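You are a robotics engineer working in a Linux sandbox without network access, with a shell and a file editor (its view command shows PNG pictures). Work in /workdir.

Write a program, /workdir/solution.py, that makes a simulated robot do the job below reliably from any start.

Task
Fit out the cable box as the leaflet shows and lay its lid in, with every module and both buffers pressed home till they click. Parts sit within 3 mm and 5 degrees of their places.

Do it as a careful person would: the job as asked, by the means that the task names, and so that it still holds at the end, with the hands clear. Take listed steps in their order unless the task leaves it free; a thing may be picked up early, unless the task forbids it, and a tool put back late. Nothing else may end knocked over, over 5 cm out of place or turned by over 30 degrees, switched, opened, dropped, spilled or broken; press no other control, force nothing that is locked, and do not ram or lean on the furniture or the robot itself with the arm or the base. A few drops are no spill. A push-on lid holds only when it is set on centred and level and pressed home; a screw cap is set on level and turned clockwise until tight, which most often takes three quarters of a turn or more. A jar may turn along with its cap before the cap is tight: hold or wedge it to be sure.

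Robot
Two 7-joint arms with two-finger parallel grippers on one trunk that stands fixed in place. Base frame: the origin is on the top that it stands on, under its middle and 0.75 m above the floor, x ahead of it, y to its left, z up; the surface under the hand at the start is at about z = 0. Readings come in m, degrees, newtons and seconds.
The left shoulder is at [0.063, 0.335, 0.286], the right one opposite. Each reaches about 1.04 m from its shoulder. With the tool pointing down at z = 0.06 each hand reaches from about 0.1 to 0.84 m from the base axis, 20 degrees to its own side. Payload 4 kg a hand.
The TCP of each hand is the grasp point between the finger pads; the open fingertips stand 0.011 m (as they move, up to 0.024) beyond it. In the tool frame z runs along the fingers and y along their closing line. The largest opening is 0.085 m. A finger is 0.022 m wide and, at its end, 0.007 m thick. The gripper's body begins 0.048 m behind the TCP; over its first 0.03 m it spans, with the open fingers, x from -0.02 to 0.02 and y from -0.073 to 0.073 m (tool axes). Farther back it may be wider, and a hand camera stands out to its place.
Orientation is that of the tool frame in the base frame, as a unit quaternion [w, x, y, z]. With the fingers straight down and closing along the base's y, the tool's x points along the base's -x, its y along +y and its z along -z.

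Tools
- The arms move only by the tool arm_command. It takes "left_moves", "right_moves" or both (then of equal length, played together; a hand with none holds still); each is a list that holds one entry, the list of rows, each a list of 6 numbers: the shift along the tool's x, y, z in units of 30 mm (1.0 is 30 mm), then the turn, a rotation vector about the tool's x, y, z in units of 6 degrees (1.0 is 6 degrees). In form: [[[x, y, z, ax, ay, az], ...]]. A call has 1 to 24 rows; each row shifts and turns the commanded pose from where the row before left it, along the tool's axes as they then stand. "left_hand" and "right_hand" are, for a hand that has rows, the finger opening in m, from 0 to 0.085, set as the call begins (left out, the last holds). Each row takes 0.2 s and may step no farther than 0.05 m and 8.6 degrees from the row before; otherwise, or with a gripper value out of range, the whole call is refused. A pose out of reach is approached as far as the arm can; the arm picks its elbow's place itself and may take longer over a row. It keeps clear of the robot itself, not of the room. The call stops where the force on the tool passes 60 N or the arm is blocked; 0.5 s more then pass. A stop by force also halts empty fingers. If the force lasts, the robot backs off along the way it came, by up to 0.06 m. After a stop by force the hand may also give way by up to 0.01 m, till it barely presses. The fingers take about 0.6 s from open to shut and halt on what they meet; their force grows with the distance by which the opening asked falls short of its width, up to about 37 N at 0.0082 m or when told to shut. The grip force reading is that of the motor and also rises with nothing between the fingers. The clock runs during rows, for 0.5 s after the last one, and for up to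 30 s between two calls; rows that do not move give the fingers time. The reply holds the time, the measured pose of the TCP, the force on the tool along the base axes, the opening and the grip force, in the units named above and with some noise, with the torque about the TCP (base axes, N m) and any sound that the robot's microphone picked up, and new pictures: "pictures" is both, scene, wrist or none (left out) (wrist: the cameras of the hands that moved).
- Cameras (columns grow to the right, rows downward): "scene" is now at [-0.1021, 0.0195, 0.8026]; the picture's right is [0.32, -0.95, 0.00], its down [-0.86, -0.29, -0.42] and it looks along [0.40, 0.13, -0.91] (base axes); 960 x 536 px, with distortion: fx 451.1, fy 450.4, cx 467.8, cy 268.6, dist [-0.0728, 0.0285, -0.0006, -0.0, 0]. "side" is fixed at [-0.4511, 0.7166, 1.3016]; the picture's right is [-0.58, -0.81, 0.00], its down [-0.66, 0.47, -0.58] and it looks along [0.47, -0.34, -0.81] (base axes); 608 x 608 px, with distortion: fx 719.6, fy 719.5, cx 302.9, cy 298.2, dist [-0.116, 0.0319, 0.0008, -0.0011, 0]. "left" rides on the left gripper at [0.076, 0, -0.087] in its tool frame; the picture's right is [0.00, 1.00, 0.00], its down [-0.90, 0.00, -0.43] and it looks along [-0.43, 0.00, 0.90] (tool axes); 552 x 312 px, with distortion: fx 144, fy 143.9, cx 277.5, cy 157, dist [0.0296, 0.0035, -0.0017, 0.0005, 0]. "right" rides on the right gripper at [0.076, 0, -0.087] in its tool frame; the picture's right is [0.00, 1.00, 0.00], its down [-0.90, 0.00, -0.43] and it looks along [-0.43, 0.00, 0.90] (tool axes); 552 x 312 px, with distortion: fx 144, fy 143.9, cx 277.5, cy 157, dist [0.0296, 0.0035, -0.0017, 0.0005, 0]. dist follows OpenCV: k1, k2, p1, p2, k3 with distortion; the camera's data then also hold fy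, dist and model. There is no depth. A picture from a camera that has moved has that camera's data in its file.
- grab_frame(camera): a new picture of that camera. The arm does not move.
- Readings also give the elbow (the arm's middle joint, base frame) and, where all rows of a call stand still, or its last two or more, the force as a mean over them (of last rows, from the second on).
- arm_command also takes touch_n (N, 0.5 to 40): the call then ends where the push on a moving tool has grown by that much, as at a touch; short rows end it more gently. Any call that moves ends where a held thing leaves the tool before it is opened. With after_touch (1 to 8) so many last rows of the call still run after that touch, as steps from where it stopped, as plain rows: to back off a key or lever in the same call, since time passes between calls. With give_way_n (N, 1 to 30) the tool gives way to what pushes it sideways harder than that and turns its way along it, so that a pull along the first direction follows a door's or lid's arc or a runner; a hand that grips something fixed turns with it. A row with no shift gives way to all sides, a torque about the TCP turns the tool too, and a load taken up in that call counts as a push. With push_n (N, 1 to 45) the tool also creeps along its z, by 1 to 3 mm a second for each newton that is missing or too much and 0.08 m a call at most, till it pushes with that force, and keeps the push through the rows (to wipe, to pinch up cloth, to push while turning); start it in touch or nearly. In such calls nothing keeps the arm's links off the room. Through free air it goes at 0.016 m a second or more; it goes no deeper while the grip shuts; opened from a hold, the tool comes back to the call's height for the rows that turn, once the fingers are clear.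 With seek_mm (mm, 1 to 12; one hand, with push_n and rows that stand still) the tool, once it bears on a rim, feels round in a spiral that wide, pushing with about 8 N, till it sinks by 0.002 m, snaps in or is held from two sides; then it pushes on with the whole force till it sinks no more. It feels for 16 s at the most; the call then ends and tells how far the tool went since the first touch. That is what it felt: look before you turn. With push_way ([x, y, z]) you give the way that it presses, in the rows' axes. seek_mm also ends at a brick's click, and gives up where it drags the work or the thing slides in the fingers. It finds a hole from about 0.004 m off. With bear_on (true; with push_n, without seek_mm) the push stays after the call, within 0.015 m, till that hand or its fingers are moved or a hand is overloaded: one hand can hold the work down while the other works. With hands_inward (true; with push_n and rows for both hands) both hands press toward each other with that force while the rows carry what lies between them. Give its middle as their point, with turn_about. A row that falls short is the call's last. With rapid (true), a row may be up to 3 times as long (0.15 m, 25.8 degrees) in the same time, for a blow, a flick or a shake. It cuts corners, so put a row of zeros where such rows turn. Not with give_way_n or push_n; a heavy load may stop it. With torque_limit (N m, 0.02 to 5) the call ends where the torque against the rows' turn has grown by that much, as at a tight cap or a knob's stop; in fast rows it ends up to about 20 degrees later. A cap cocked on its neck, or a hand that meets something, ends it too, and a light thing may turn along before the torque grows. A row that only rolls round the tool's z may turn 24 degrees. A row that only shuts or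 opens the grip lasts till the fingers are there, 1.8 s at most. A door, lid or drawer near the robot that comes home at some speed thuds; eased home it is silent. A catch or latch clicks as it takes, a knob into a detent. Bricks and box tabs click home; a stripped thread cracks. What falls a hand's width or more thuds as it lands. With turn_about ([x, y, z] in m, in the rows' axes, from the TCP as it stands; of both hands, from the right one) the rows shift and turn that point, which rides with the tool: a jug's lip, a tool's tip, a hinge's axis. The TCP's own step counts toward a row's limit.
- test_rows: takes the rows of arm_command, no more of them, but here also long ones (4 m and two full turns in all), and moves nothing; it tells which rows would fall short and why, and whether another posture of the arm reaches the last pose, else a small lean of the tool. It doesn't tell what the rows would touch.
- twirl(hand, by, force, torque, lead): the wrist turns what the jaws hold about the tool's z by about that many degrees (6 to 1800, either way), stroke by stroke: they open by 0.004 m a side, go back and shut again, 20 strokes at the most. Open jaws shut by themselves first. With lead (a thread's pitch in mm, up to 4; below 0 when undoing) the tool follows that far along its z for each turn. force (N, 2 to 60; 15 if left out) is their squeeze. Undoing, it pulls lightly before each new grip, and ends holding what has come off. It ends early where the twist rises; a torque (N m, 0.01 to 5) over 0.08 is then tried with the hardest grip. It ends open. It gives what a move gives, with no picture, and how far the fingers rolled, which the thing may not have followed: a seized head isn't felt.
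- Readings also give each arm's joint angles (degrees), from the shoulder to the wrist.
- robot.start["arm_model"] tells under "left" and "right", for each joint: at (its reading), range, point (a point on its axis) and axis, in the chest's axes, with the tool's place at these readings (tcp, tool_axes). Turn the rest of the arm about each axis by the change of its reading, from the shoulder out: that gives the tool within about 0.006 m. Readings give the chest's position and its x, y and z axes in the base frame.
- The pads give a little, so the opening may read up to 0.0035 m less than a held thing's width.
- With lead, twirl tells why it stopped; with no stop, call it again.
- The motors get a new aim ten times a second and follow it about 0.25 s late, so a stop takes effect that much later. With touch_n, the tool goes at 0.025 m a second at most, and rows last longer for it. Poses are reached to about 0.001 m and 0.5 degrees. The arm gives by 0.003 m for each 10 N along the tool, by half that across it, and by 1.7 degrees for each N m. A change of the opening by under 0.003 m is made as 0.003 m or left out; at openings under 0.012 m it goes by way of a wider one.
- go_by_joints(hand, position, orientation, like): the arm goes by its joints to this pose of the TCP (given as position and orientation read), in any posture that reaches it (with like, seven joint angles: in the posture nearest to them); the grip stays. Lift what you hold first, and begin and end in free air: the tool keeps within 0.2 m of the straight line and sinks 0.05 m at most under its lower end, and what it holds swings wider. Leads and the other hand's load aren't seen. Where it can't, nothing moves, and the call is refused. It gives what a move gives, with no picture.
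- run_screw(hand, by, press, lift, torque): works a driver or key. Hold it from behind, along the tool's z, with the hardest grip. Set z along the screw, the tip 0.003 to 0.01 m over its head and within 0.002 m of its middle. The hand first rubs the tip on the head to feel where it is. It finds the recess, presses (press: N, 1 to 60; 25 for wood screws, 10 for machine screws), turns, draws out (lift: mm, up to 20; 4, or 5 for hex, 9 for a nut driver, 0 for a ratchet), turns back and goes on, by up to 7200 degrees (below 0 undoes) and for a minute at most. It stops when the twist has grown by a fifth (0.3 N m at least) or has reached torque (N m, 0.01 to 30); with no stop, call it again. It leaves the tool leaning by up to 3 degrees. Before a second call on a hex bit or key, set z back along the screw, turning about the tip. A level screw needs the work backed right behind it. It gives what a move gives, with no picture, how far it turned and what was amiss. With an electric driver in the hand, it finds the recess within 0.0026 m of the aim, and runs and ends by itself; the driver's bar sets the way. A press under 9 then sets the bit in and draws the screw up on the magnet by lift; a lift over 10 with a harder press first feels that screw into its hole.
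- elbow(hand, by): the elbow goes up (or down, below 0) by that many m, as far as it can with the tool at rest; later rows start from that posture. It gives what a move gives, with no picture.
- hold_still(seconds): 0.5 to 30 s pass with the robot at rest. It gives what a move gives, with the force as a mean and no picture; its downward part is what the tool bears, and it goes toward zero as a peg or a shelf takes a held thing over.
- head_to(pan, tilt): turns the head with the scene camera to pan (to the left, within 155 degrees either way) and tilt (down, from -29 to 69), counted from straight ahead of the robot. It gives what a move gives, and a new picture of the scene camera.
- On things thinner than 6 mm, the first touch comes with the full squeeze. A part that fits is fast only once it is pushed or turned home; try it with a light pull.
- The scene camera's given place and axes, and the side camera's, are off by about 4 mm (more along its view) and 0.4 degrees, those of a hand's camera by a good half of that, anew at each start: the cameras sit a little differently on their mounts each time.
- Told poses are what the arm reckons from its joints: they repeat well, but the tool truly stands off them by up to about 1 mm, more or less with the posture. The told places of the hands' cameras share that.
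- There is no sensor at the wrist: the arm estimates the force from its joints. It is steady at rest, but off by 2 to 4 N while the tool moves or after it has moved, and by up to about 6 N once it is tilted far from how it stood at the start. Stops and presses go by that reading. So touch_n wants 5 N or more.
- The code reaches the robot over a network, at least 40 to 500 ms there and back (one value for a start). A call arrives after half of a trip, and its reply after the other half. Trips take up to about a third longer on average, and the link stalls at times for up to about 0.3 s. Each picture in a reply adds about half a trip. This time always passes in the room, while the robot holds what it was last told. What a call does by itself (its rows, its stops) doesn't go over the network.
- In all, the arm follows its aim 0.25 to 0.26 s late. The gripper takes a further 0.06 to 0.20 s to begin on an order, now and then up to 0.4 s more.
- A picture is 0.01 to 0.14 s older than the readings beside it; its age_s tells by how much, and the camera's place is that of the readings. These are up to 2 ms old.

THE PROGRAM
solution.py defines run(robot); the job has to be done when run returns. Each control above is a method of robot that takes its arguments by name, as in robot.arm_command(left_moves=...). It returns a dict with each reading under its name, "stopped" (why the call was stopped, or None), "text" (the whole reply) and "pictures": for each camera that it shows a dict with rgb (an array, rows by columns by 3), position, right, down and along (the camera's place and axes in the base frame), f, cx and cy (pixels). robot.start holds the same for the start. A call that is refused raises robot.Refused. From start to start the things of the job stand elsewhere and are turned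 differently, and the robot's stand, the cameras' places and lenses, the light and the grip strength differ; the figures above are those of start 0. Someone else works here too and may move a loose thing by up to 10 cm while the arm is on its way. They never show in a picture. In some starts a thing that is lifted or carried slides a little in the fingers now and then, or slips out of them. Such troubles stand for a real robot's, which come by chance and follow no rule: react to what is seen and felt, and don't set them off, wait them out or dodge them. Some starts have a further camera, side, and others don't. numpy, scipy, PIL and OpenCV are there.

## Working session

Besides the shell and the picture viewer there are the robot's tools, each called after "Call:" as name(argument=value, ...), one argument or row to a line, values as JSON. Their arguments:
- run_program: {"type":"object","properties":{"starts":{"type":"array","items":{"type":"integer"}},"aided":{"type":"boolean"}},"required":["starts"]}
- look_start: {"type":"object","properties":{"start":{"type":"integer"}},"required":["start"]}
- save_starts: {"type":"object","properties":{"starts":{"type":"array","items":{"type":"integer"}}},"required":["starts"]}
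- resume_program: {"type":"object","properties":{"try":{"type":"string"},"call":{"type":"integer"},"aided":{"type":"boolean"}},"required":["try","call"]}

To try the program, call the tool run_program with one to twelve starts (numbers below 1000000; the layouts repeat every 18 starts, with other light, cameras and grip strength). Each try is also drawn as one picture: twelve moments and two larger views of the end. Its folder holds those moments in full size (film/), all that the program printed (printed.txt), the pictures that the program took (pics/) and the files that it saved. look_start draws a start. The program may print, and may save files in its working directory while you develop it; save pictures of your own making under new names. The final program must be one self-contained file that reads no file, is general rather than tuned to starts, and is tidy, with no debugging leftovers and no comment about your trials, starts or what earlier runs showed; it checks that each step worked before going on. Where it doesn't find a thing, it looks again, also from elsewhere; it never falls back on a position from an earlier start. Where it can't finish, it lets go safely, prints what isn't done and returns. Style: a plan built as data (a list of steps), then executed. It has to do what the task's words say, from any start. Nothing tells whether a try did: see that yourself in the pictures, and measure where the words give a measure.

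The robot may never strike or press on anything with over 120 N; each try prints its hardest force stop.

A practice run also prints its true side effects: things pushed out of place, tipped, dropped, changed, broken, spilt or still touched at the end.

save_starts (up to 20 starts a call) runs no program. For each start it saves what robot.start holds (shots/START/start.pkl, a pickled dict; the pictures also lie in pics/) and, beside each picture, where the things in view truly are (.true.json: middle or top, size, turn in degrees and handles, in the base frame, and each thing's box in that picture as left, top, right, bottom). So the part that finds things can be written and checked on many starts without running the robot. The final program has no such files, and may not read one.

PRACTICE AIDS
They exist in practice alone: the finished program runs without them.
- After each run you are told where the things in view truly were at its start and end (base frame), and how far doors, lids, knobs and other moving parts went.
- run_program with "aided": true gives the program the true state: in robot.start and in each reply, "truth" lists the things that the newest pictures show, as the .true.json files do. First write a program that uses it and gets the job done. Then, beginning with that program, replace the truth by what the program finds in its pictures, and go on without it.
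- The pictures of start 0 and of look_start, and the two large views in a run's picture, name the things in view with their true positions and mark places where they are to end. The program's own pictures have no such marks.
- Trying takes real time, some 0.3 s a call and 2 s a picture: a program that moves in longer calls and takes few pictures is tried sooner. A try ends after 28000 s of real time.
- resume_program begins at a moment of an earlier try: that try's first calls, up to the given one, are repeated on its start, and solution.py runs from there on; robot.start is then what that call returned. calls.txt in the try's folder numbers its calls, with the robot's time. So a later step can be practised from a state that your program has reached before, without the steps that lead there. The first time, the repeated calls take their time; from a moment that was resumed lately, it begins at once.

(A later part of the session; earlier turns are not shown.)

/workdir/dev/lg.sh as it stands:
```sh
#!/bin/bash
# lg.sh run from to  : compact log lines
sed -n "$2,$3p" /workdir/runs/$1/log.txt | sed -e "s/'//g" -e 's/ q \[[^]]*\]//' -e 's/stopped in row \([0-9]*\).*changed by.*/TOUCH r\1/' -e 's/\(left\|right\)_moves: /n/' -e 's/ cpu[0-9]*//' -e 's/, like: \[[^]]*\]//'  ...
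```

```bash
cd /workdir && cat src/52_bench.py src/55_arm.py src/60_survey.py
```

```text
# ---------------------------------------------------------------- what is known of the table

TABLE_X, TABLE_Y = (-0.6, 0.6), (-0.7, 0.1)


@dataclass(eq=False)
class Thing:
    kind: Kind
    place: np.ndarray = field(default_factory=pose)
    found: bool = False
    fitted: bool = False

    @property
    def shape(self):
        return self.kind.shape

    @property
    def middle(self):
        return carry(self.place, self.shape.middle)


class Bench:
    """The table and the things on it. The table's extent is counted from the leaflet."""

    def __init__(self, kinds):
        self.things = [Thing(kind, fitted=kind is BOX) for kind in kinds]
        self.leaflet = None
        self.height = 0.0
        self.mounts = defaultdict(pose)

    @property
    def floor(self):
        """How low the arms may go: a thing that is not found may stand anywhere."""
        return self.height + 2.5 * max((thing.shape.middle[2] for thing in self.things if not thing.found), default=0)

    @property
    def host(self):
        """The box or, once it is on, the frame."""
        return self.the(FRAME if self.the(FRAME).fitted else BOX)

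    def the(self, kind):
        return next(thing for thing in self.things if thing.kind is kind)

    def loose(self, kind, place):
        """The part of a kind, not yet fitted, that lies nearest to a place."""
        return min((thing for thing in self.things if thing.kind is kind and not thing.fitted),
                   key=lambda thing: (not thing.found, apart(thing.place, place)))

    @contextmanager
    def supposing(self):
        """Let things be moved in thought alone."""
        states = [(thing.place, thing.found, thing.fitted) for thing in self.things]
        yield
        for thing, state in zip(self.things, states):
            thing.place, thing.found, thing.fitted = state

    def aloft(self, shape, place):
        """Whether a shape in this pose lies on something other than just the table."""
        flat = any(place[2, :3] @ (rest @ like)[2, :3] > 0.99 for rest in shape.rests for like in shape.likes)
        return not flat or shape.solids.bottoms(place) > self.height + 2 * MM

    def known(self, but=()):
        return [thing for thing in self.things if thing.found and thing not in but]

    def company(self, thing):
        """A thing and all that moves with it."""
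        return [other for other in self.things if other is thing or (other.fitted and thing.fitted)]

    def solids(self, but=()):
        return joined(thing.shape.solids.moved(thing.place) for thing in self.known(but))

    def furniture(self):
        """The leaflet, the wall, and the rest of the room past either end of the table."""
        return Solids() if self.leaflet is None else (LEAFLET_SOLIDS + WALL + FENCES).moved(self.leaflet)

    def border(self, points):
        """How far inside the table's open edges these points lie."""
        x, y, _ = np.moveaxis(within(self.leaflet, points), -1, 0)
        return np.min([x - TABLE_X[0], TABLE_X[1] - x, y - TABLE_Y[0]], 0)

    def bears(self, points):
        return self.border(points).min() > 0

    def peril(self, points):
        """How bad it would be to drop a thing from these points: from high up, or near the table's edge."""
        fall = points[..., 2] - self.height
        return 8 * ramp(self.border(points), 0.12 + np.abs(fall), 0) + 2 * ramp(fall, 0.14, 0.35)

    def chart(self, cell, border=0.0):
        return Chart(self.leaflet, np.add(TABLE_X, (border, -border)), np.add(TABLE_Y, (border, -border)), cell)

    def move(self, thing, place):
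        change = place @ inverse(thing.place)
        for other in self.company(thing):
            other.place, other.found = place if other is thing else change @ other.place, True

    def lose(self, thing):
        for other in self.company(thing):
            other.found = False

    def level(self, height):
        """Note the table's height; all things go up or down with it."""
        for thing in self.known():
            thing.place = raised(thing.place, height - self.height)
        self.height = height
# ---------------------------------------------------------------- the robot

WIDE_OPEN = 0.085
STILL = [0.0] * 6
TOUCH, GENTLE, FIRM, HARDEST = 6, 12, (25, 40), 56
# How far beside the elbow the line of the hardest push may pass before the elbow gives up.
ELBOW_LEVER = 0.22


class Refusal(Trouble):
    """The robot has refused a call, and nothing has moved."""


class Body:
    """The link to the robot, its newest readings and its cameras."""

    def __init__(self, robot, bench):
        self.robot, self.bench, self.reading, self.clicks = robot, bench, robot.start, 0
        chest = pose(robot.start["chest position"], np.transpose(robot.start["chest axes"]))
        self.arms = [Arm(name, Chain(robot.start["arm_model"][name], chest), self) for name in HANDS]
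        self.fixed_cameras = [camera for camera in robot.start["pictures"] if camera not in HANDS]

    def call(self, control, **arguments):
        try:
            reply = getattr(self.robot, control)(**arguments)
        except self.robot.Refused as refusal:
            raise Refusal(f"the robot refused {control}: {refusal}") from None
        if "left_position" in reply:
            self.reading = reply
        sounds = " ".join(line for line in reply["text"].splitlines() if line.startswith("heard"))
        self.clicks += ("snap" in sounds or "click" in sounds) - ("pop" in sounds)
        return reply

    def stand(self):
        return MAST + joined(foot_solids(arm.chain) for arm in self.arms)

    def blinds(self, but=()):
        """What stands on the table and may hide things."""
        return self.stand() + LEAFLET_SOLIDS.moved(self.bench.leaflet) + self.bench.solids(but)

    def free_arms(self):
        """The arms that may move: while one holds a thing, only that one."""
        return [arm for arm in self.arms if not arm.other.held]

    def views(self, reply):
        robot = self.stand() + joined(arm.solids() for arm in self.arms)
        return [View(camera, picture, self.bench.mounts, robot) for camera, picture in reply["pictures"].items()]

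    def overview(self):
        """New views of the cameras that stand in the room."""
        return [view for camera in self.fixed_cameras for view in self.views(self.call("grab_frame", camera=camera))]


class Arm:
    """One arm with its gripper. While it works, the other stands upright and out of the way."""

    def __init__(self, name, chain, body):
        self.name, self.chain, self.body = name, chain, body
        self.held = self.hold = self.grasp = None
        self.failures = []

    def read(self, name):
        return np.array(self.body.reading[f"{self.name}_{name}"])

    @property
    def tool(self):
        return pose(self.read("position"), Rotation.from_quat(np.roll(self.read("orientation"), -1)).as_matrix())

    @property
    def opening(self):
        return float(np.clip(self.read("grip_width"), 0, WIDE_OPEN))

    @property
    def other(self):
        return next(arm for arm in self.body.arms if arm is not self)

    @property
    def parked(self):
        return self.tool[2, 3] > 1.1

    def solids(self):
        return link_solids(self.chain, self.read("joint angles")) + hand_solids(self.opening).moved(self.tool)

    def load(self):
        """What the hand holds, in the tool frame, wherever it may have swung."""
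        if not self.held:
            return Solids()
        pinch = pose(self.grasp.tool[:3, 3])
        return joined(self.held.shape.solids.moved(self.hold @ pinch @ turn(x=swing) @ inverse(pinch))
                      for swing in (range(-90, 91, 45) if self.grasp.askew else [0]))

    def clearance(self, without=None, other=None):
        """The room as this arm finds it without a thing, and with the other arm parked unless its solids are given."""
        bench, idle = self.body.bench, self.other
        other = other or link_solids(idle.chain, idle.read("joint angles") if idle.parked else idle.parking())
        moving = without or self.held
        room = (self.body.stand() + other + bench.furniture() + bench.solids(bench.company(moving) if moving else ()))
        return Clearance(self.chain, room, bench.floor, hand_solids(self.opening) + self.load())

    def misgivings(self, tool):
        """A cost for each time that work has failed in about this pose."""
        return sum(1.5 for failure in self.failures if apart(failure, tool) < 0.02
                   and np.trace(failure[:3, :3].T @ tool[:3, :3]) > 2.85)

    def parking(self):
        """The nearest upright posture that is well clear of the wall."""
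        now, bench = self.read("joint angles"), self.body.bench
        postures = np.array([folded(swing, fold, np.clip(now[6], -90, 90))
                             for fold in UPRIGHT_FOLDS for swing in range(-150, 151, 15)])
        gaps = Clearance(self.chain, MAST + bench.furniture(), bench.floor, hand_solids(WIDE_OPEN)).of_arm(postures)
        return postures[np.argmin(np.abs(postures[:, 0] - now[0]) + 3 * postures[:, 1] - 30 * gaps / MM)]

    def command(self, control, **arguments):
        reply = self.body.call(control, **arguments)
        if self.held:
            self.mind_hold(gone="left the tool" in (reply["stopped"] or ""))
        return reply

    def mind_hold(self, gone):
        """Keep track of the held thing. If the fingers have closed farther, it has slipped out or turned in them."""
        thing, grasp = self.held, self.grasp
        self.body.bench.move(thing, self.tool @ self.hold)
        narrowed = grasp.width - self.opening > min(5 * MM, 0.6 * grasp.squeeze)
        if gone or (narrowed and (grasp.light or self.opening < 2 * MM)):
            thing.found, self.held = False, None
            raise Trouble(f"the {thing.kind.name} slipped out of the fingers")
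        if narrowed and not grasp.askew:
            self.grasp = replace(grasp, askew=True)
            raise Trouble(f"the {thing.kind.name} has turned in the fingers")

    def rows(self, rows, opening=None, **options):
        if opening is not None:
            options[f"{self.name}_hand"] = float(np.clip(opening, 0, WIDE_OPEN))
        return self.command("arm_command", **{f"{self.name}_moves": [rows]}, **options)

    def rows_by(self, goals, step):
        """The rows that lead straight from pose to pose."""
        tools = [self.tool]
        for goal in goals:
            tools += between(tools[-1], goal, step, 6)
        return [np.append(within(last, new[:3, 3]) / (30 * MM), twist(last, new) / 6).tolist()
                for last, new in zip(tools, tools[1:])]

    def reaches(self, goals):
        reply = self.body.call("test_rows", **{f"{self.name}_moves": [self.rows_by(goals, 20 * MM)[:24]]})
        return "fall short" not in reply["text"]

    def glide(self, goal, step=12 * MM, **options):
        """Move the tool straight to a pose, in rows of at most this step. Tells whether it was stopped."""
        rows = self.rows_by([goal], step)
        return any(self.rows(rows[first:first + 24], **options)["stopped"] for first in range(0, len(rows), 24))

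    def feel(self, goal, step=1.5 * MM):
        """Glide towards a pose till the tool meets something. Tells whether it did, as two stops in one place show."""
        stop = None
        while self.glide(goal, step, touch_n=TOUCH):
            if stop is not None and apart(stop, self.tool) < 0.8 * MM:
                return True
            stop = self.tool
        return False

    def press(self, force):
        """Press straight down till the force is reached; the robot then eases off by itself."""
        self.glide(raised(self.tool, -force * 1.15 * MM), force * 0.05 * MM, touch_n=force)

    def bear_down(self):
        """Press down till a click is heard or the force is as high as it may be, then ease off. The push grows
        by small steps and gives way sideways, as far as the elbow allows, which keeps the part from jamming."""
        def row(way):
            return np.append(way @ self.tool[:3, :3] / (30 * MM), STILL[3:]).tolist()

        clicks, slack, ways = self.body.clicks, self.read("ft_force"), []
        while self.body.clicks <= clicks and len(ways) < 32 and np.linalg.norm(self.read("ft_force")) < HARDEST:
            force = self.read("ft_force") - slack
            lever = np.linalg.norm(np.cross(self.read("position") - self.read("elbow"), unit(force)))
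            ways.append(np.append(force[:2] / 4 * (lever < ELBOW_LEVER), min(force[2] / 6 - 6, -1.6)) * MM)
            if self.rows([row(ways[-1])])["stopped"]:
                return
        self.rows([row(-np.sum(ways, 0) / 5)] * 5)

    def seek(self):
        """Feel round for the opening that the held thing is to sink into."""
        self.rows([STILL] * 2, push_n=10, seek_mm=4, push_way=(-self.tool[2, :3]).tolist())

    def spread(self, opening):
        self.rows([STILL], opening)

    def ready_fingers(self, opening):
        """Set the empty fingers to an opening, away from everything if they might meet something here."""
        before, clearance = self.opening, self.clearance()
        clearance.hand = joined(hand_solids(width) for width in np.linspace(before, opening, 7))
        if abs(opening - before) > MM and clearance.of_hand(self.tool) < MARGIN / 2:
            self.park()
        self.spread(opening)
        if self.opening > 1.1 * opening + 1.5 * MM:
            self.spread(before)
            raise Trouble(f"something is between the {self.name} fingers")

    def release(self, opening):
        self.held = None
        self.spread(opening)

    def look(self):
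        return self.body.views(self.rows([STILL], pictures="wrist"))[0]

    def park(self):
        if not self.parked:
            self.follow(self.parking())

    def travel(self, posture):
        self.other.park()
        self.follow(posture)

    def follow(self, goal):
        """Go to a posture by a route that is clear of everything known."""
        care = {"peril": self.body.bench.peril, "strays": 2} if self.held else {}
        route = self.clearance(other=self.other.solids()).route(self.read("joint angles"), goal, **care)
        for start, end in zip(route, route[1:]):
            self.hop(start, end)

    def hop(self, start, end):
        """Move the joints evenly, in pieces that the robot accepts and along which the tool keeps near a line."""
        tools = self.chain.forward(np.linspace(start, end, 9))[0]
        path, orientation = tools[:, :3, 3], np.roll(Rotation.from_matrix(tools[-1, :3, :3]).as_quat(), 1)
        sag = min(path[0, 2], path[-1, 2]) - path[:, 2].min()
        if np.linalg.norm(path - np.linspace(path[0], path[-1], 9), axis=1).max() < 0.16 and sag < 0.03:
            with suppress(Refusal):
                reply = self.command("go_by_joints", hand=self.name, position=path[-1].tolist(),
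                                     orientation=orientation.tolist(), like=end.tolist())
                if reply["stopped"]:
                    raise Trouble(f"the {self.name} arm was stopped on its way: {reply['stopped']}")
                return
        if np.abs(end - start).max() > 8:
            self.hop(start, (start + end) / 2)
            self.hop((start + end) / 2, end)
        elif self.glide(tools[-1]):
            raise Trouble(f"the {self.name} arm was stopped on its way")
# ---------------------------------------------------------------- where to look from

HAND_CAMERA = pose((0.076, 0, -0.087), np.transpose([(0, 1, 0), (-0.9026, 0, -0.4305), (-0.4305, 0, 0.9026)]))
SURVEY_HEIGHT = 0.17


def in_sight(tool, points, blinds):
    """Which points a hand's camera would show well, clear of its fingers."""
    camera = tool @ HAND_CAMERA
    x, y, z = within(camera, points).T
    shown = (np.abs(x) < 1.45 * z) & (y > -0.9 * z) & (y < 0.06 * z) & (x * x + y * y + z * z < 0.39 ** 2)
    shown[shown] = ~blinds.hide(camera[:3, 3], points[shown])
    return shown


def survey(body, earlier=(), around=None):
    """Views that cover the table, or its part around a point, above all where the earlier ones do not."""
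    bench, blinds = body.bench, body.blinds()
    cells = bench.chart(0.025, 0.02).points(bench.height + 0.01).reshape(-1, 3)
    cells = cells[blinds.gaps(cells) > 0.012]
    if around is not None:
        cells = cells[np.linalg.norm((cells - around)[:, :2], axis=1) < 0.17]
    need = np.where(within(bench.leaflet, cells)[:, 1] < -0.06, 1.0, 0.3)
    for view in earlier:
        shown = view.sees(cells) & (view.grain(cells) < 2.7 * MM) & ~blinds.hide(view.eye, cells)
        need[shown] *= 0.6
    tools = np.array([pose(point) @ turn(z=yaw) @ DOWN for yaw in range(0, 360, 45)
                      for point in bench.chart(0.09, 0.02).points(bench.height + SURVEY_HEIGHT).reshape(-1, 3)])
    stands = []
    for arm in body.free_arms():
        clearance = arm.clearance()
        postures, costs = clearance.postures(tools[:, None])
        usable = np.flatnonzero(costs < 1)
        stands += [(arm, postures[index], costs[index], in_sight(tools[index], cells, blinds))
                   for index in usable[clearance.of_hand(tools[usable]) > 0.035]]
    chosen, enough = [], 0.006 * need.sum()
    while stands and len(chosen) < (12 if around is None else 4):
        arm, posture, _, shown = max(stands, key=lambda stand: need[stand[3]].sum() * (1 - 0.4 * stand[2]))
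        if need[shown].sum() <= enough:
            break
        need[shown] *= 0.2
        chosen.append((arm, posture))
        stands = [stand for stand in stands if stand[0] is not arm or np.abs(stand[1] - posture).max() > 20]
    views = []
    for arm in sorted(body.arms, key=lambda arm: arm.parked):
        postures = sorted((posture for owner, posture in chosen if owner is arm), key=lambda posture: posture[0])
        for posture in postures:
            with suppress(Trouble):
                arm.travel(posture)
                views.append(arm.look())
    return views


def close_views(body, middle, radius, blinds, count=2):
    """Views from nearby of what lies round a point, each from another side."""
    options = np.array(list(itertools.product(range(0, 360, 30), (0, 20, -20, 45, -45), (0, 0.7, -0.7),
                                              np.array([0.135, 0.18, 0.24, 0.33]) + 0.55 * radius)))
    tools = np.array([pose(middle) @ turn(z=yaw) @ turn(y=lean) @ DOWN
                      @ pose(-carry(HAND_CAMERA, unit(np.array([aside, -0.15, 1])) * distance))
                      for yaw, lean, aside, distance in options])
    eyes = (tools @ HAND_CAMERA)[:, :3, 3]
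    sights = unit(eyes - middle)
    hidden = np.mean([blinds.hide(middle + (spoke + (0, 0, 0.1)) * radius / 2, eyes) for spoke in spokes(6)], 0)
    faults = (10 * options[:, 3] + 0.6 * np.abs(options[:, 2]) + np.abs(options[:, 1]) / 90 + 6 * hidden
              + 3 * np.abs(sights[:, 2] - 0.87))
    stands = []
    for arm in body.free_arms():
        clearance = arm.clearance()
        postures, costs = clearance.postures(tools[:, None])
        costs += faults + 0.7 * (not arm.other.parked) + np.abs(postures - arm.read("joint angles")).max(1) / 300
        usable = np.flatnonzero(np.isfinite(costs))
        stands += [(costs[index], sights[index], arm, postures[index])
                   for index in usable[clearance.of_hand(tools[usable]) > 1.2 * MARGIN]]
    views = []
    for _ in range(count + 2):
        if not stands or len(views) == count:
            break
        _, sight, arm, posture = min(stands, key=lambda stand: stand[0])
        stands = [(cost + 3 * ramp(other @ sight, 0.75, 1) + 0.5 * (owner is not arm), other, owner, angles)
                  for cost, other, owner, angles in stands]
        with suppress(Trouble):
            arm.travel(posture)
            views.append(arm.look())
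    return views
```

```bash
cd /workdir && cat src/70_grasps.py; dev/lg.sh 045_start126 1 135 170
```

```text
# ---------------------------------------------------------------- choosing grasps

LEAD = 60 * MM
MOUTH = 6 * MM
STEEPEST = 63


@dataclass(eq=False)
class Approach:
    """How an arm comes to a part at a place: from its hover along the lead to the mouth, then straight down."""
    arm: Arm
    grasp: Grasp
    like: np.ndarray
    stroke: np.ndarray
    opening: float
    posture: np.ndarray
    cost: float

    def poses(self, place):
        """The tool at the hover, at the mouth and on the part, for a part that lies about as planned."""
        tool = place @ self.like @ self.grasp.tool
        return [pose(stop[:3, 3] - self.stroke[-1, :3, 3]) @ tool for stop in self.stroke[::2]]


def approaches(arms, thing, place, grasps, entry=0.0, laden=True, likes=None):
    """The best approach for each arm and grasp that can get at a thing in a place, and take it along if laden."""
    options = [(grasp, like, place @ like @ grasp.tool) for grasp in grasps for like in likes or thing.shape.likes]
    options = [option for option in options if -option[2][2, 2] > np.cos(np.radians(STEEPEST))]
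    found = []
    for width in {grasp.width for grasp, _, _ in options}:
        shut = hand_solids(width)
        clear = [(grasp, like, tool) for grasp, like, tool in options
                 if grasp.width == width and shut.bottoms(tool) > arms[0].body.bench.height + 0.3 * MM]
        found += [approach for arm in arms if clear for approach in weighed(arm, thing, place, clear, entry, laden)]
    return {(approach.arm, approach.grasp): approach for approach in sorted(found, key=lambda approach: -approach.cost)}


def weighed(arm, thing, place, options, entry, laden):
    """The approaches that an arm can make for grasps of one width, with their costs."""
    picks, strokes = [], []
    for grasp, like, tool in options:
        mouth = raised(tool, entry + MOUTH)
        for way in [np.array([0, 0, 1])] + [-tool[:3, 2]] * bool(tool[2, 2] > -0.9):
            picks.append((grasp, like))
            strokes.append([pose(way * lead) @ mouth for lead in (LEAD, LEAD / 2, 0)] + [raised(tool, entry / 2), tool])
    strokes, clearance = np.array(strokes), arm.clearance(without=thing)
    postures, costs = clearance.postures(strokes[:, ::2])
    costs += 4 * (1 + strokes[:, -1, 2, 2]) + [0.5 * grasp.cost + arm.misgivings(stroke[-1])
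                                                for (grasp, _), stroke in zip(picks, strokes)]
    usable = np.flatnonzero(np.isfinite(costs))
    width, spares = picks[0][0].width, picks[0][0].spares
    usable = usable[hand_solids(width).gaps_to(clearance.room, strokes[usable, -1], 2 * MM) > 0]
    if laden:
        lifted = np.tile(place, (len(usable), 2, 1, 1))
        lifted[..., :3, 3] += strokes[usable, :2, :3, 3] - strokes[usable, -1:, :3, 3]
        tight = min(3 * MM, thing.shape.solids.gaps_to(clearance.room, place) - MM)
        usable = usable[(thing.shape.solids.gaps_to(clearance.room, lifted) > (2 * MM, tight)).all(1)]
    room = clearance.room + thing.shape.solids.moved(place)
    for rank, spare in enumerate(spares):
        opening = width + spare * MM
        gaps = hand_solids(opening).gaps_to(room, strokes[usable], 8 * MM).min(1)
        for index, gap in zip(usable, gaps):
            if gap > 1.2 * MM:
                yield Approach(arm, *picks[index], strokes[index], opening, postures[index],
                               costs[index] + 0.1 * rank + 1.5 * ramp(gap, 7 * MM, MM) ** 2)
        usable = usable[(gaps < 5 * MM) & (gaps > -6 * MM)]


def free_spots(body, thing):
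    """Points of the table with room round them: first those that both arms reach well, last those where work failed."""
    bench = body.bench
    points = bench.chart(0.02, 0.1).points(bench.height).reshape(-1, 3)
    room = body.blinds(bench.company(thing)).gaps(points + (0, 0, 15 * MM)) - min(thing.shape.radius, 0.08)
    reaches = np.array([np.linalg.norm((points - arm.chain.shoulder)[:, :2], axis=1) for arm in body.arms])
    strain, far = np.abs(reaches - 0.47).max(0), np.linalg.norm(points - bench.the(BOX).middle, axis=1)
    failed = sum(np.linalg.norm(points - tool[:3, 3], axis=1) < 0.08 for arm in body.arms for tool in arm.failures)
    spots = []
    for index in np.argsort(np.maximum(strain, 0.19) - np.minimum(room, 0.08) + 0.15 * far + failed):
        if room[index] > 25 * MM and all(np.linalg.norm(points[index] - spot) > 0.09 for spot in spots):
            spots.append(points[index])
    return spots


def stopovers(body, thing, spot):
    """Poses in which a part can be laid down at a spot, to be taken up again in another way.
    A buffer that is tipped over is let go a little higher, since the fingers then reach below it."""
    shape, room = thing.shape, body.blinds([thing])
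    righted = abs(thing.place[2, 2] - shape.rests[0][2, 2]) < 0.3 or len(shape.rests) == 1
    spot = spot + (0, 0, 9 * MM * (thing.kind is BUFFER and not righted))
    places = [pose(spot) @ turn(z=yaw) @ rest for rest in (shape.rests[:1] if righted else shape.rests[:-1])
              for yaw in range(0, 180 if rest[2, 2] > 0.9 and len(shape.likes) > 1 else 360, 45)]
    return [place for place in places if thing.kind.small or (
        shape.solids.gaps_to(room, place) > 20 * MM and body.bench.bears(carry(place, shape.corners)))]


def arching(way, place):
    """An approach with the frame, changed so that it comes down in an arc round the far rail's place."""
    side = np.sign(way.grasp.tool[1, 3])
    span = place[:3, 1] * side * 0.13
    stroke = [pose(span * (np.cos(angle) - 1) + (0, 0, 0.13 * np.sin(angle))) @ way.stroke[-1]
              for angle in np.radians((90, 60, 30, 0))]
    stroke = np.array([raised(stroke[0], LEAD)] + stroke)
    postures, costs = way.arm.clearance().postures(stroke[None])
    return replace(way, stroke=stroke, posture=postures[0], cost=way.cost + costs[0])


def best_pair(takes, gives):
    """The cheapest two approaches, one of each kind, that share arm and grasp, with their cost."""
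    return min(((takes[key].cost + gives[key].cost + 2, takes[key], gives[key]) for key in takes if key in gives),
               key=lambda entry: entry[0], default=(np.inf, None, None))


def next_move(body, thing, seat, entry):
    """The first leg of the best way, if any, to bring a thing to its seat: how to take it, how to give it and where."""
    def ways(place, height=0.0):
        return approaches(body.arms, thing, place, thing.shape.grasps, height)

    places = [thing.place, seat]
    stands = [ways(thing.place, entry * (apart(thing.place, seat) < entry + MOUTH)), ways(seat, entry)]
    if not stands[1]:
        raise Trouble(f"no hand can get at the seat of the {thing.kind.name}")
    for tried, spot in enumerate(free_spots(body, thing)[:14] + [None]):
        costs = np.array([[best_pair(takes, gives)[0] for gives in stands] for takes in stands])
        if thing.kind.small and body.bench.aloft(thing.shape, thing.place):
            costs[0, 1] = costs[1, 0] = np.inf
        lengths, onward = dijkstra(costs, indices=1, return_predecessors=True)
        if spot is None or not stands[0] or lengths[0] < 5.5 + 1.5 * tried:
            break
        places += stopovers(body, thing, spot)
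        stands += [ways(place) for place in places[len(stands):]]
    if np.isinf(lengths[0]):
        return None, None, None
    return *best_pair(stands[0], stands[onward[0]])[1:], places[onward[0]]


@cache
def tiptoes():
    """Poses of the shut hand, leaning this way and that, in which its lowest point is at the origin."""
    balls, tools = hand_solids(0).balls, []
    for aside, ahead, roll in itertools.product(range(-45, 46, 15), range(-45, 46, 15), range(0, 360, 90)):
        tool = turn(x=aside) @ turn(y=ahead) @ DOWN @ turn(z=roll)
        points = carry(tool, balls[:, :3]) - balls[:, 3:] * (0, 0, 1)
        tools.append(pose(-points[points[:, 2] < points[:, 2].min() + 0.1 * MM].mean(0)) @ tool)
    return np.array([tool for tool in tools if np.linalg.norm(tool[:3, 3]) < 30 * MM])


def nudges(thing, way):
    """Poses of the shut hand, in a thing's frame, for shoving the thing along a way or dragging it by its top."""
    points = carry(thing.place, thing.shape.corners) - thing.middle
    rear, low, high = (points @ way).min(), points[:, 2].min(), points[:, 2].max()
    spots = [(rear - behind * MM, aside * MM, low + 2 * MM) for behind in (5, 10, 17) for aside in (0, 5, -5)]
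    if thing.kind is not BUFFER:
        spots.append((0, 0, high + 3 * MM))
    frame = inverse(thing.place) @ pose(thing.middle) @ turn(z=heading(way))
    return np.vstack([frame @ pose(spot) @ tiptoes() for spot in spots])


def way_out(body, thing):
    """How to come at a thing that no hand can take, and where to nudge it so that one can."""
    room = body.blinds([thing])
    tight = min(thing.shape.solids.gaps_to(room, thing.place), 4 * MM) - 2 * MM
    ways = sorted(spokes(36), key=lambda way: -abs(way @ thing.place[:3, 2]))
    for far, way in itertools.product((20, 45, 90, 160), ways):
        places = np.array([pose(way * length * MM) @ thing.place for length in np.linspace(0, far, 2 + far // 15)])
        if (thing.shape.solids.gaps_to(room, places).min() < tight or body.bench.peril(places[-1, :3, 3]) > 5
                or not approaches(body.arms, thing, places[-1], thing.shape.grasps)):
            continue
        tools = nudges(thing, way)
        clear = hand_solids(0).gaps_to(room, places[:, None] @ tools, 2 * MM).min(0) > MM
        grasps = [Grasp(tool, 0, 0, (0,)) for tool in tools[clear]]
        cost, take, _ = best_pair(*(approaches(body.arms, thing, place, grasps, laden=False, likes=[pose()])
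                                    for place in (thing.place, places[-1])))
        if np.isfinite(cost):
            return take, places[-1]
    raise Trouble(f"no hand can get at the {thing.kind.name}")


def awkward(body, steps, place, among):
    """Those among the steps whose seats no hand gets at well with the box in a place."""
    bench, found = body.bench, []
    with bench.supposing():
        bench.move(bench.the(BOX), place)
        for step in steps:
            part, seat = bench.loose(step.kind, place @ step.seat), place @ step.seat
            if step in among and all(way.cost > 3.2 for way in
                                     approaches(body.arms, part, seat, part.shape.grasps, step.entry).values()):
                found.append(step)
            part.place, part.found, part.fitted = seat, True, True
    return found


def box_shift(body, steps, origin):
    """How to take the box and where near its origin to shift it, if the hands then get at the seats better."""
    bench, box = body.bench, body.bench.the(BOX)
    start, room = box.place, body.blinds(bench.company(box))

    def ways(place):
        return approaches(body.arms, box, place, box.shape.grasps, 30 * MM, laden=False)

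    def round_about(place, among):
        return [step for spoke in spokes(4) for step in awkward(body, steps, place @ pose(spoke * 4 * MM), among)]

    def clear(place):
        passing = np.array(between(start, place, 10 * MM, 6))
        gaps = box.shape.solids.gaps_to(room, passing)
        return bench.bears(carry(place, box.shape.corners)) and gaps[-1] > 12 * MM and gaps.min() > 2 * MM

    worst = round_about(start, steps)
    places = [origin @ pose(spoke * length) @ turn(z=yaw)
              for yaw in (0, 12, -12, 24, -24) for length in (0.025, 0.04) for spoke in spokes(12) if worst]
    fair = itertools.islice((place for place in places if clear(place) and not awkward(body, steps, place, worst)), 8)
    for count, place in sorted(((len(round_about(place, worst)), place) for place in fair), key=lambda entry: entry[0]):
        cost, take, _ = best_pair(ways(start), ways(place))
        if count < len(worst) and np.isfinite(cost) and not awkward(body, steps, place, steps):
            return take, place
    return None, None

PRINT While trying to test: the frame has turned in the fingers.
STEP set the frame on the box call 429
c430 t1041 arm {n14, touch_n: 6} (257.9 121.9 221.0 89.7 0.2) F [-1.5, -1.1, -5.5] w6.8
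c431 t1048 go_ {hand: left} (84.1 533.9 218.2 -180.6 0.1) F [-0.3, -2.7, -0.5] w0.0  stopped (left hand): the held thing left the tool; the commanded pose is now the meas
PRINT While trying to set the frame on the box: the frame slipped out of the fingers.
c432 t1054 go_ {hand: left} (83.6 473.2 127.9 -89.9 20.0) F [-1.4, -1.1, 1.1] w0.0
c433 t1054 arm {n1, pictures: wrist} (83.6 473.2 128.0 -89.9 20.0) F [-1.6, -1.0, 1.0] w0.0 v0
c434 t1057 go_ {hand: left} (110.2 472.6 164.0 -180.0 20.0) F [-2.1, -1.9, -0.6] w0.0
c435 t1058 arm {n1, pictures: wrist} (110.4 472.6 164.1 -179.9 20.0) F [-2.1, -2.2, -0.6] w0.0 v1
c436 t1062 go_ {hand: left} (54.7 489.5 120.3 -30.0 45.2) F [-0.3, -2.9, 2.3] w0.0
c437 t1063 arm {n1, pictures: wrist} (54.9 489.5 120.4 -30.1 45.1) F [-0.6, -2.7, 2.5] w0.0 v2
c438 t1068 go_ {hand: left} (23.8 539.8 170.2 -135.0 0.3) F [-0.5, -1.7, 0.1] w0.0
c439 t1069 arm {n1, pictures: wrist} (23.7 539.5 169.9 -134.8 0.2) F [-0.6, -1.7, 0.2] w0.0 v3
c440 t1074 go_ {hand: left} (108.3 634.1 169.9 -225.1 0.2) F [-1.6, -3.8, 1.0] w0.0
c441 t1074 arm {n1, pictures: wrist} (108.2 634.1 169.9 -225.1 0.2) F [-1.7, -3.8, 0.9] w0.0 v4
c442 t1089 go_ {hand: left} (113.8 544.8 169.5 44.8 0.0) F [-0.2, -1.7, -0.8] w0.0
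c443 t1090 arm {n1, pictures: wrist} (113.8 544.8 169.5 44.8 0.1) F [-0.2, -1.8, -0.9] w0.0 v5
c444 t1095 go_ {hand: left} (203.4 549.4 170.1 -44.9 0.3) F [-2.4, -1.8, -0.1] w0.0
c445 t1096 arm {n1, pictures: wrist} (203.3 549.4 170.1 -44.8 0.3) F [-2.2, -1.7, -0.3] w0.0 v6
note frame (79.9 619.3 -0.3 -2.8 0.0) sup 0.90 shown 2022 score 0.60 ok
c446 t1100 go_ {hand: left} (83.1 612.9 148.3 -59.8 0.3) F [-1.2, -2.7, 0.4] w0.0
c447 t1101 arm {n1, pictures: wrist} (83.4 612.8 148.4 -59.8 0.3) F [-1.4, -2.9, 0.5] w0.0 v7
c448 t1106 go_ {hand: left} (120.0 619.4 142.2 -179.9 20.2) F [-1.7, -2.1, -1.1] w0.0
c449 t1107 arm {n1, pictures: wrist} (119.9 619.5 142.4 -179.9 20.1) F [-1.8, -2.1, -1.2] w0.0 v8
note frame (80.3 619.2 -0.3 -2.7 0.0) sup 0.86 shown 822 score 0.66 ok
move frame left SEAT take 0.4 (83.2 680.3 25.0 -2.7 0.0) op38 give 0.9 (256.7 122.0 68.0 -90.3 0.0) op38 0.2s
c450 t1109 arm {n1, left_hand: 0.038} (119.9 619.4 142.3 -179.9 20.1) F [-1.8, -2.2, -1.2] w38.0
c451 t1116 go_ {hand: left} (83.3 679.9 91.0 -2.5 0.2) F [-0.1, -4.0, -1.0] w38.0
c453 t1117 arm {n1, pictures: wrist} (83.3 680.2 91.0 -2.5 0.2) F [0.0, -3.3, -0.7] w38.0 v9
note frame (80.8 619.3 -0.3 -2.7 0.0) sup 0.80 shown 318 score 0.00 ok
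c454 t1118 arm {n1} (83.3 680.3 91.0 -2.5 0.2) F [-0.2, -3.1, -0.6] w38.0
c455 t1122 arm {n12, touch_n: 6} (83.6 680.7 30.6 -3.0 0.3) F [0.3, -1.5, 1.7] w38.0
c456 t1124 arm {n14, touch_n: 6} (83.2 681.1 22.6 -3.0 0.3) F [-1.4, -1.6, 1.7] w38.0  TOUCH r10
c457 t1126 arm {n9, touch_n: 6} (83.3 681.2 22.6 -3.0 0.4) F [-1.2, -1.6, 0.7] w38.0  TOUCH r4
c458 t1126 arm {n1} (83.9 679.7 24.8 -2.4 0.2) F [0.3, -2.2, 1.8] w38.0
c459 t1128 arm {n1, left_hand: 0.0} (83.8 680.0 24.8 -2.6 0.2) F [0.0, -1.9, 1.0] w17.6
c460 t1129 arm {n2} (83.8 679.2 30.1 -2.5 0.2) F [0.0, -1.3, -3.8] w17.6
c461 t1131 arm {n6} (82.9 681.6 92.4 -2.9 0.3) F [-1.2, -0.8, -5.4] w17.6
c462 t1133 go_ {hand: left} (231.1 482.8 130.0 -51.0 0.5) F [-0.8, -2.0, -4.7] w17.6
c463 t1138 go_ {hand: left} (256.5 121.7 148.9 -90.3 0.2) F [-1.1, -3.2, -6.0] w17.6
c465 t1139 arm {n1, pictures: wrist} (256.8 121.8 149.0 -90.3 0.2) F [-1.1, -3.3, -6.2] w17.6 v10
note frame (195.2 122.2 124.2 -90.1 0.3) sup 0.31 shown 334 score 0.00 ok
hold [-0.  -0.4 -0. ] [-0.1 -0.2 -0.3]
note box (191.2 120.1 -0.3 -90.8 0.0) sup 0.86 shown 93 score 0.00 ok
c466 t1142 arm {n13, touch_n: 6} (255.4 120.3 124.6 -90.8 0.2) F [-0.5, -1.9, -5.5] w17.6  TOUCH r7
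c467 t1144 arm {n8, touch_n: 6} (251.2 119.6 87.6 -90.8 0.2) F [-3.2, -3.6, -5.0] w18.0
c468 t1145 arm {n1, pictures: wrist} (250.8 119.5 87.8 -90.9 0.6) F [-3.7, -3.4, -4.8] w18.0 v11
note frame (189.2 120.7 50.5 -90.7 0.4) sup 0.53 shown 362 score 0.00 ok
hold [ 0.  -0.2 12.8] [-0.3 -0.8 -0.2]
note box (191.3 119.9 -0.3 -91.2 0.0) sup 0.83 shown 139 score 0.00 ok
c469 t1146 arm {n3, touch_n: 6} (251.4 118.9 100.4 -91.3 0.8) F [-5.6, -2.3, -3.9] w18.0
c470 t1148 arm {n3, touch_n: 6} (252.7 118.4 97.1 -91.3 0.8) F [-4.7, 0.0, -5.0] w18.0
c471 t1150 arm {n16, touch_n: 6} (255.1 118.2 88.6 -91.3 0.7) F [-2.1, 0.5, -3.7] w18.0  TOUCH r9
c472 t1152 arm {n10, touch_n: 6} (255.4 117.8 87.1 -91.3 0.9) F [-1.0, -0.9, -3.7] w18.0  TOUCH r4
c473 t1153 arm {n9, touch_n: 6} (256.1 118.1 85.7 -91.1 0.6) F [-0.7, -1.4, -3.5] w18.0  TOUCH r3
c474 t1155 arm {n9, touch_n: 6} (255.8 118.2 84.5 -91.3 0.7) F [-0.4, -2.5, -3.4] w18.0  TOUCH r5
c475 t1156 arm {n8, touch_n: 6} (255.4 118.2 84.9 -91.3 0.8) F [-0.4, -1.2, -4.5] w18.0  TOUCH r2
c476 t1159 arm {n2, push_n: 10, seek_mm: 4, push_way: [-0.013, 0.004, 1.0]} (258.1 118.2 72.1 -91.5 3.3) F [-1.2, -2.6, -3.8] w18.0  stopped in row 2 (left hand): it sank
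c477 t1160 arm {n2, touch_n: 6} (258.0 118.1 74.2 -91.4 3.2) F [-1.6, -3.1, -5.9] w18.0
entered True [ 0.   3.4 -2.8]
c478 t1162 arm {n1, left_hand: 0.038} (258.1 118.0 74.3 -91.4 3.2) F [-1.1, -2.1, -1.5] w37.6
c479 t1163 arm {n3} (258.1 117.7 89.1 -91.4 3.2) F [-0.9, -2.1, -0.9] w37.6
c480 t1165 arm {n6} (256.6 122.0 149.3 -90.5 0.2) F [0.8, -2.3, 1.6] w37.6
misfit frame aside 3.9 high -2.8 askew 2.9
c481 t1167 go_ {hand: left} (187.5 112.8 192.0 -120.2 0.1) F [-0.1, -1.3, 0.0] w37.6
c482 t1168 arm {n1, pictures: wrist} (187.7 112.7 191.8 -120.0 0.1) F [-0.2, -1.2, 0.0] w37.6 v12
c483 t1175 go_ {hand: left} (211.6 84.5 185.6 -239.8 20.1) F [-1.2, -0.7, -0.3] w37.6
c484 t1176 arm {n1, pictures: wrist} (211.5 84.5 185.7 -239.8 20.1) F [-1.0, -0.6, -0.1] w37.6 v13
note frame (196.1 121.4 42.7 -91.5 0.0) sup 0.90 shown 960 score 0.67 ok
misfit frame aside 5.0 high 0.0 askew 0.3
move frame right SEAT take 0.1 (257.3 119.8 68.0 -91.5 0.0) op38 give 0.3 (252.5 118.6 68.0 -91.2 0.0) op38 0.3s
c485 t1178 arm {n1, right_hand: 0.038} (91.6 -205.6 1276.7 -77.7 28.3) F [-3.1, -2.5, -1.0] w38.0
c486 t1180 go_ {hand: left} (372.4 -199.6 680.0 -239.3 66.0) F [-1.6, -4.7, 3.6] w37.6
c487 t1183 go_ {hand: left} (122.6 217.4 1276.4 -239.7 28.1) F [-5.6, -7.3, 5.3] w37.6
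c488 t1185 go_ {hand: right} (287.0 301.7 738.7 -110.4 76.0) F [-0.2, -0.7, 1.1] w38.0
c489 t1188 go_ {hand: right} (256.7 119.8 148.4 -91.5 0.3) F [-2.8, 1.2, 0.7] w38.0
c491 t1189 arm {n1, pictures: wrist} (256.7 120.2 148.6 -91.5 0.2) F [-2.8, 1.3, 0.7] w38.0 v14
note frame (196.7 121.1 42.7 -91.3 0.0) sup 0.85 shown 329 score 0.00 ok
c492 t1190 arm {n1} (258.9 119.7 150.2 -91.5 0.2) F [-2.0, -1.7, 0.5] w38.0
c493 t1193 arm {n13, touch_n: 6} (257.0 119.6 88.1 -91.5 0.2) F [-0.8, 0.8, 0.4] w38.0
c494 t1195 arm {n7, touch_n: 6} (257.5 119.0 67.8 -91.1 0.2) F [-0.8, 0.4, 1.7] w38.0
c495 t1196 arm {n1, right_hand: 0.0} (257.6 119.1 67.9 -91.1 0.2) F [-0.5, 1.1, 1.2] w17.6
c496 t1198 arm {n4} (255.0 119.3 88.9 -91.1 0.2) F [-3.0, -0.6, -5.3] w18.0
c497 t1200 arm {n6} (260.0 119.6 149.7 -91.2 0.2) F [-0.5, 1.0, -7.0] w17.6
c498 t1201 go_ {hand: right} (252.2 118.5 149.0 -91.2 0.4) F [0.5, 1.7, -6.5] w17.6
c500 t1202 arm {n1, pictures: wrist} (252.3 118.5 148.7 -91.2 0.2) F [0.5, 1.7, -6.5] w17.6 v15
note frame (191.4 120.1 112.6 -91.2 2.1) sup 0.29 shown 367 score 0.00 REJECTED
hold [0. 0. 0.] [0. 0. 0.]
note box (196.0 120.4 -0.3 -91.3 0.0) sup 0.47 shown 150 score 0.00 ok
c501 t1205 arm {n12, touch_n: 6} (254.9 119.1 109.3 -91.1 0.2) F [-1.1, -0.4, -4.9] w17.6  TOUCH r10
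c502 t1206 arm {n5, touch_n: 6} (257.3 118.2 102.6 -91.1 1.0) F [1.4, 0.0, -3.9] w18.0  TOUCH r4
c503 t1208 arm {n3, touch_n: 6} (257.2 118.9 101.4 -91.1 0.2) F [1.1, 0.6, -2.5] w18.0  TOUCH r3
c504 t1209 arm {n3, touch_n: 6} (259.8 118.5 90.1 -91.5 0.7) F [5.0, 1.0, 0.9] w18.0
c505 t1210 arm {n1, pictures: wrist} (259.8 118.5 90.1 -91.5 0.7) F [5.0, 1.1, 0.9] w18.0 v16
note frame (197.9 120.7 53.9 -90.8 1.8) sup 0.56 shown 309 score 0.00 ok
hold [-0.1 -0.6 10.4] [ 2.4 -0.6 -0.7]
note box (196.1 120.4 -0.3 -91.0 0.0) sup 0.27 shown 176 score 0.00 REJECTED
c506 t1212 arm {n5} (248.0 118.4 146.4 -91.6 0.1) F [-1.6, 2.7, -7.4] w18.0
PRINT While trying to set the frame on the box: the box is not where it was.
c507 t1214 go_ {hand: right} (209.4 111.2 166.6 -64.8 0.1) F [-0.9, 0.6, -0.5] w0.0  stopped (right hand): the held thing left the tool; the commanded pose is now the mea
c508 t1220 go_ {hand: right} (278.2 27.3 130.4 29.8 0.2) F [-1.1, 1.0, 1.6] w0.0
c509 t1221 arm {n1, pictures: wrist} (278.1 27.4 130.3 29.8 0.2) F [-1.1, 1.0, 1.6] w0.0 v17
c510 t1233 go_ {hand: right} (182.4 120.6 166.2 -179.9 0.1) F [1.2, 0.9, 0.1] w0.0
c511 t1234 arm {n1, pictures: wrist} (182.4 120.6 166.3 -179.9 0.1) F [1.2, 0.9, 0.0] w0.0 v18
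c512 t1243 go_ {hand: right} (277.6 213.0 129.9 -30.3 0.3) F [-0.7, 0.0, 1.6] w0.0
c513 t1244 arm {n1, pictures: wrist} (277.6 213.1 130.1 -30.3 0.2) F [-0.7, 0.0, 1.6] w0.0 v19
c514 t1246 go_ {hand: right} (319.5 105.3 169.5 -45.3 0.3) F [0.5, 0.8, 1.8] w0.0
c515 t1247 arm {n1, pictures: wrist} (319.3 105.8 169.4 -45.2 0.1) F [0.5, 0.8, 1.9] w0.0 v20
c516 t1256 go_ {hand: right} (139.7 94.7 169.5 -179.9 0.2) F [-0.5, 0.2, -1.2] w0.0
c517 t1256 arm {n1, pictures: wrist} (139.7 94.8 169.5 -179.8 0.2) F [-0.5, 0.1, -1.2] w0.0
```

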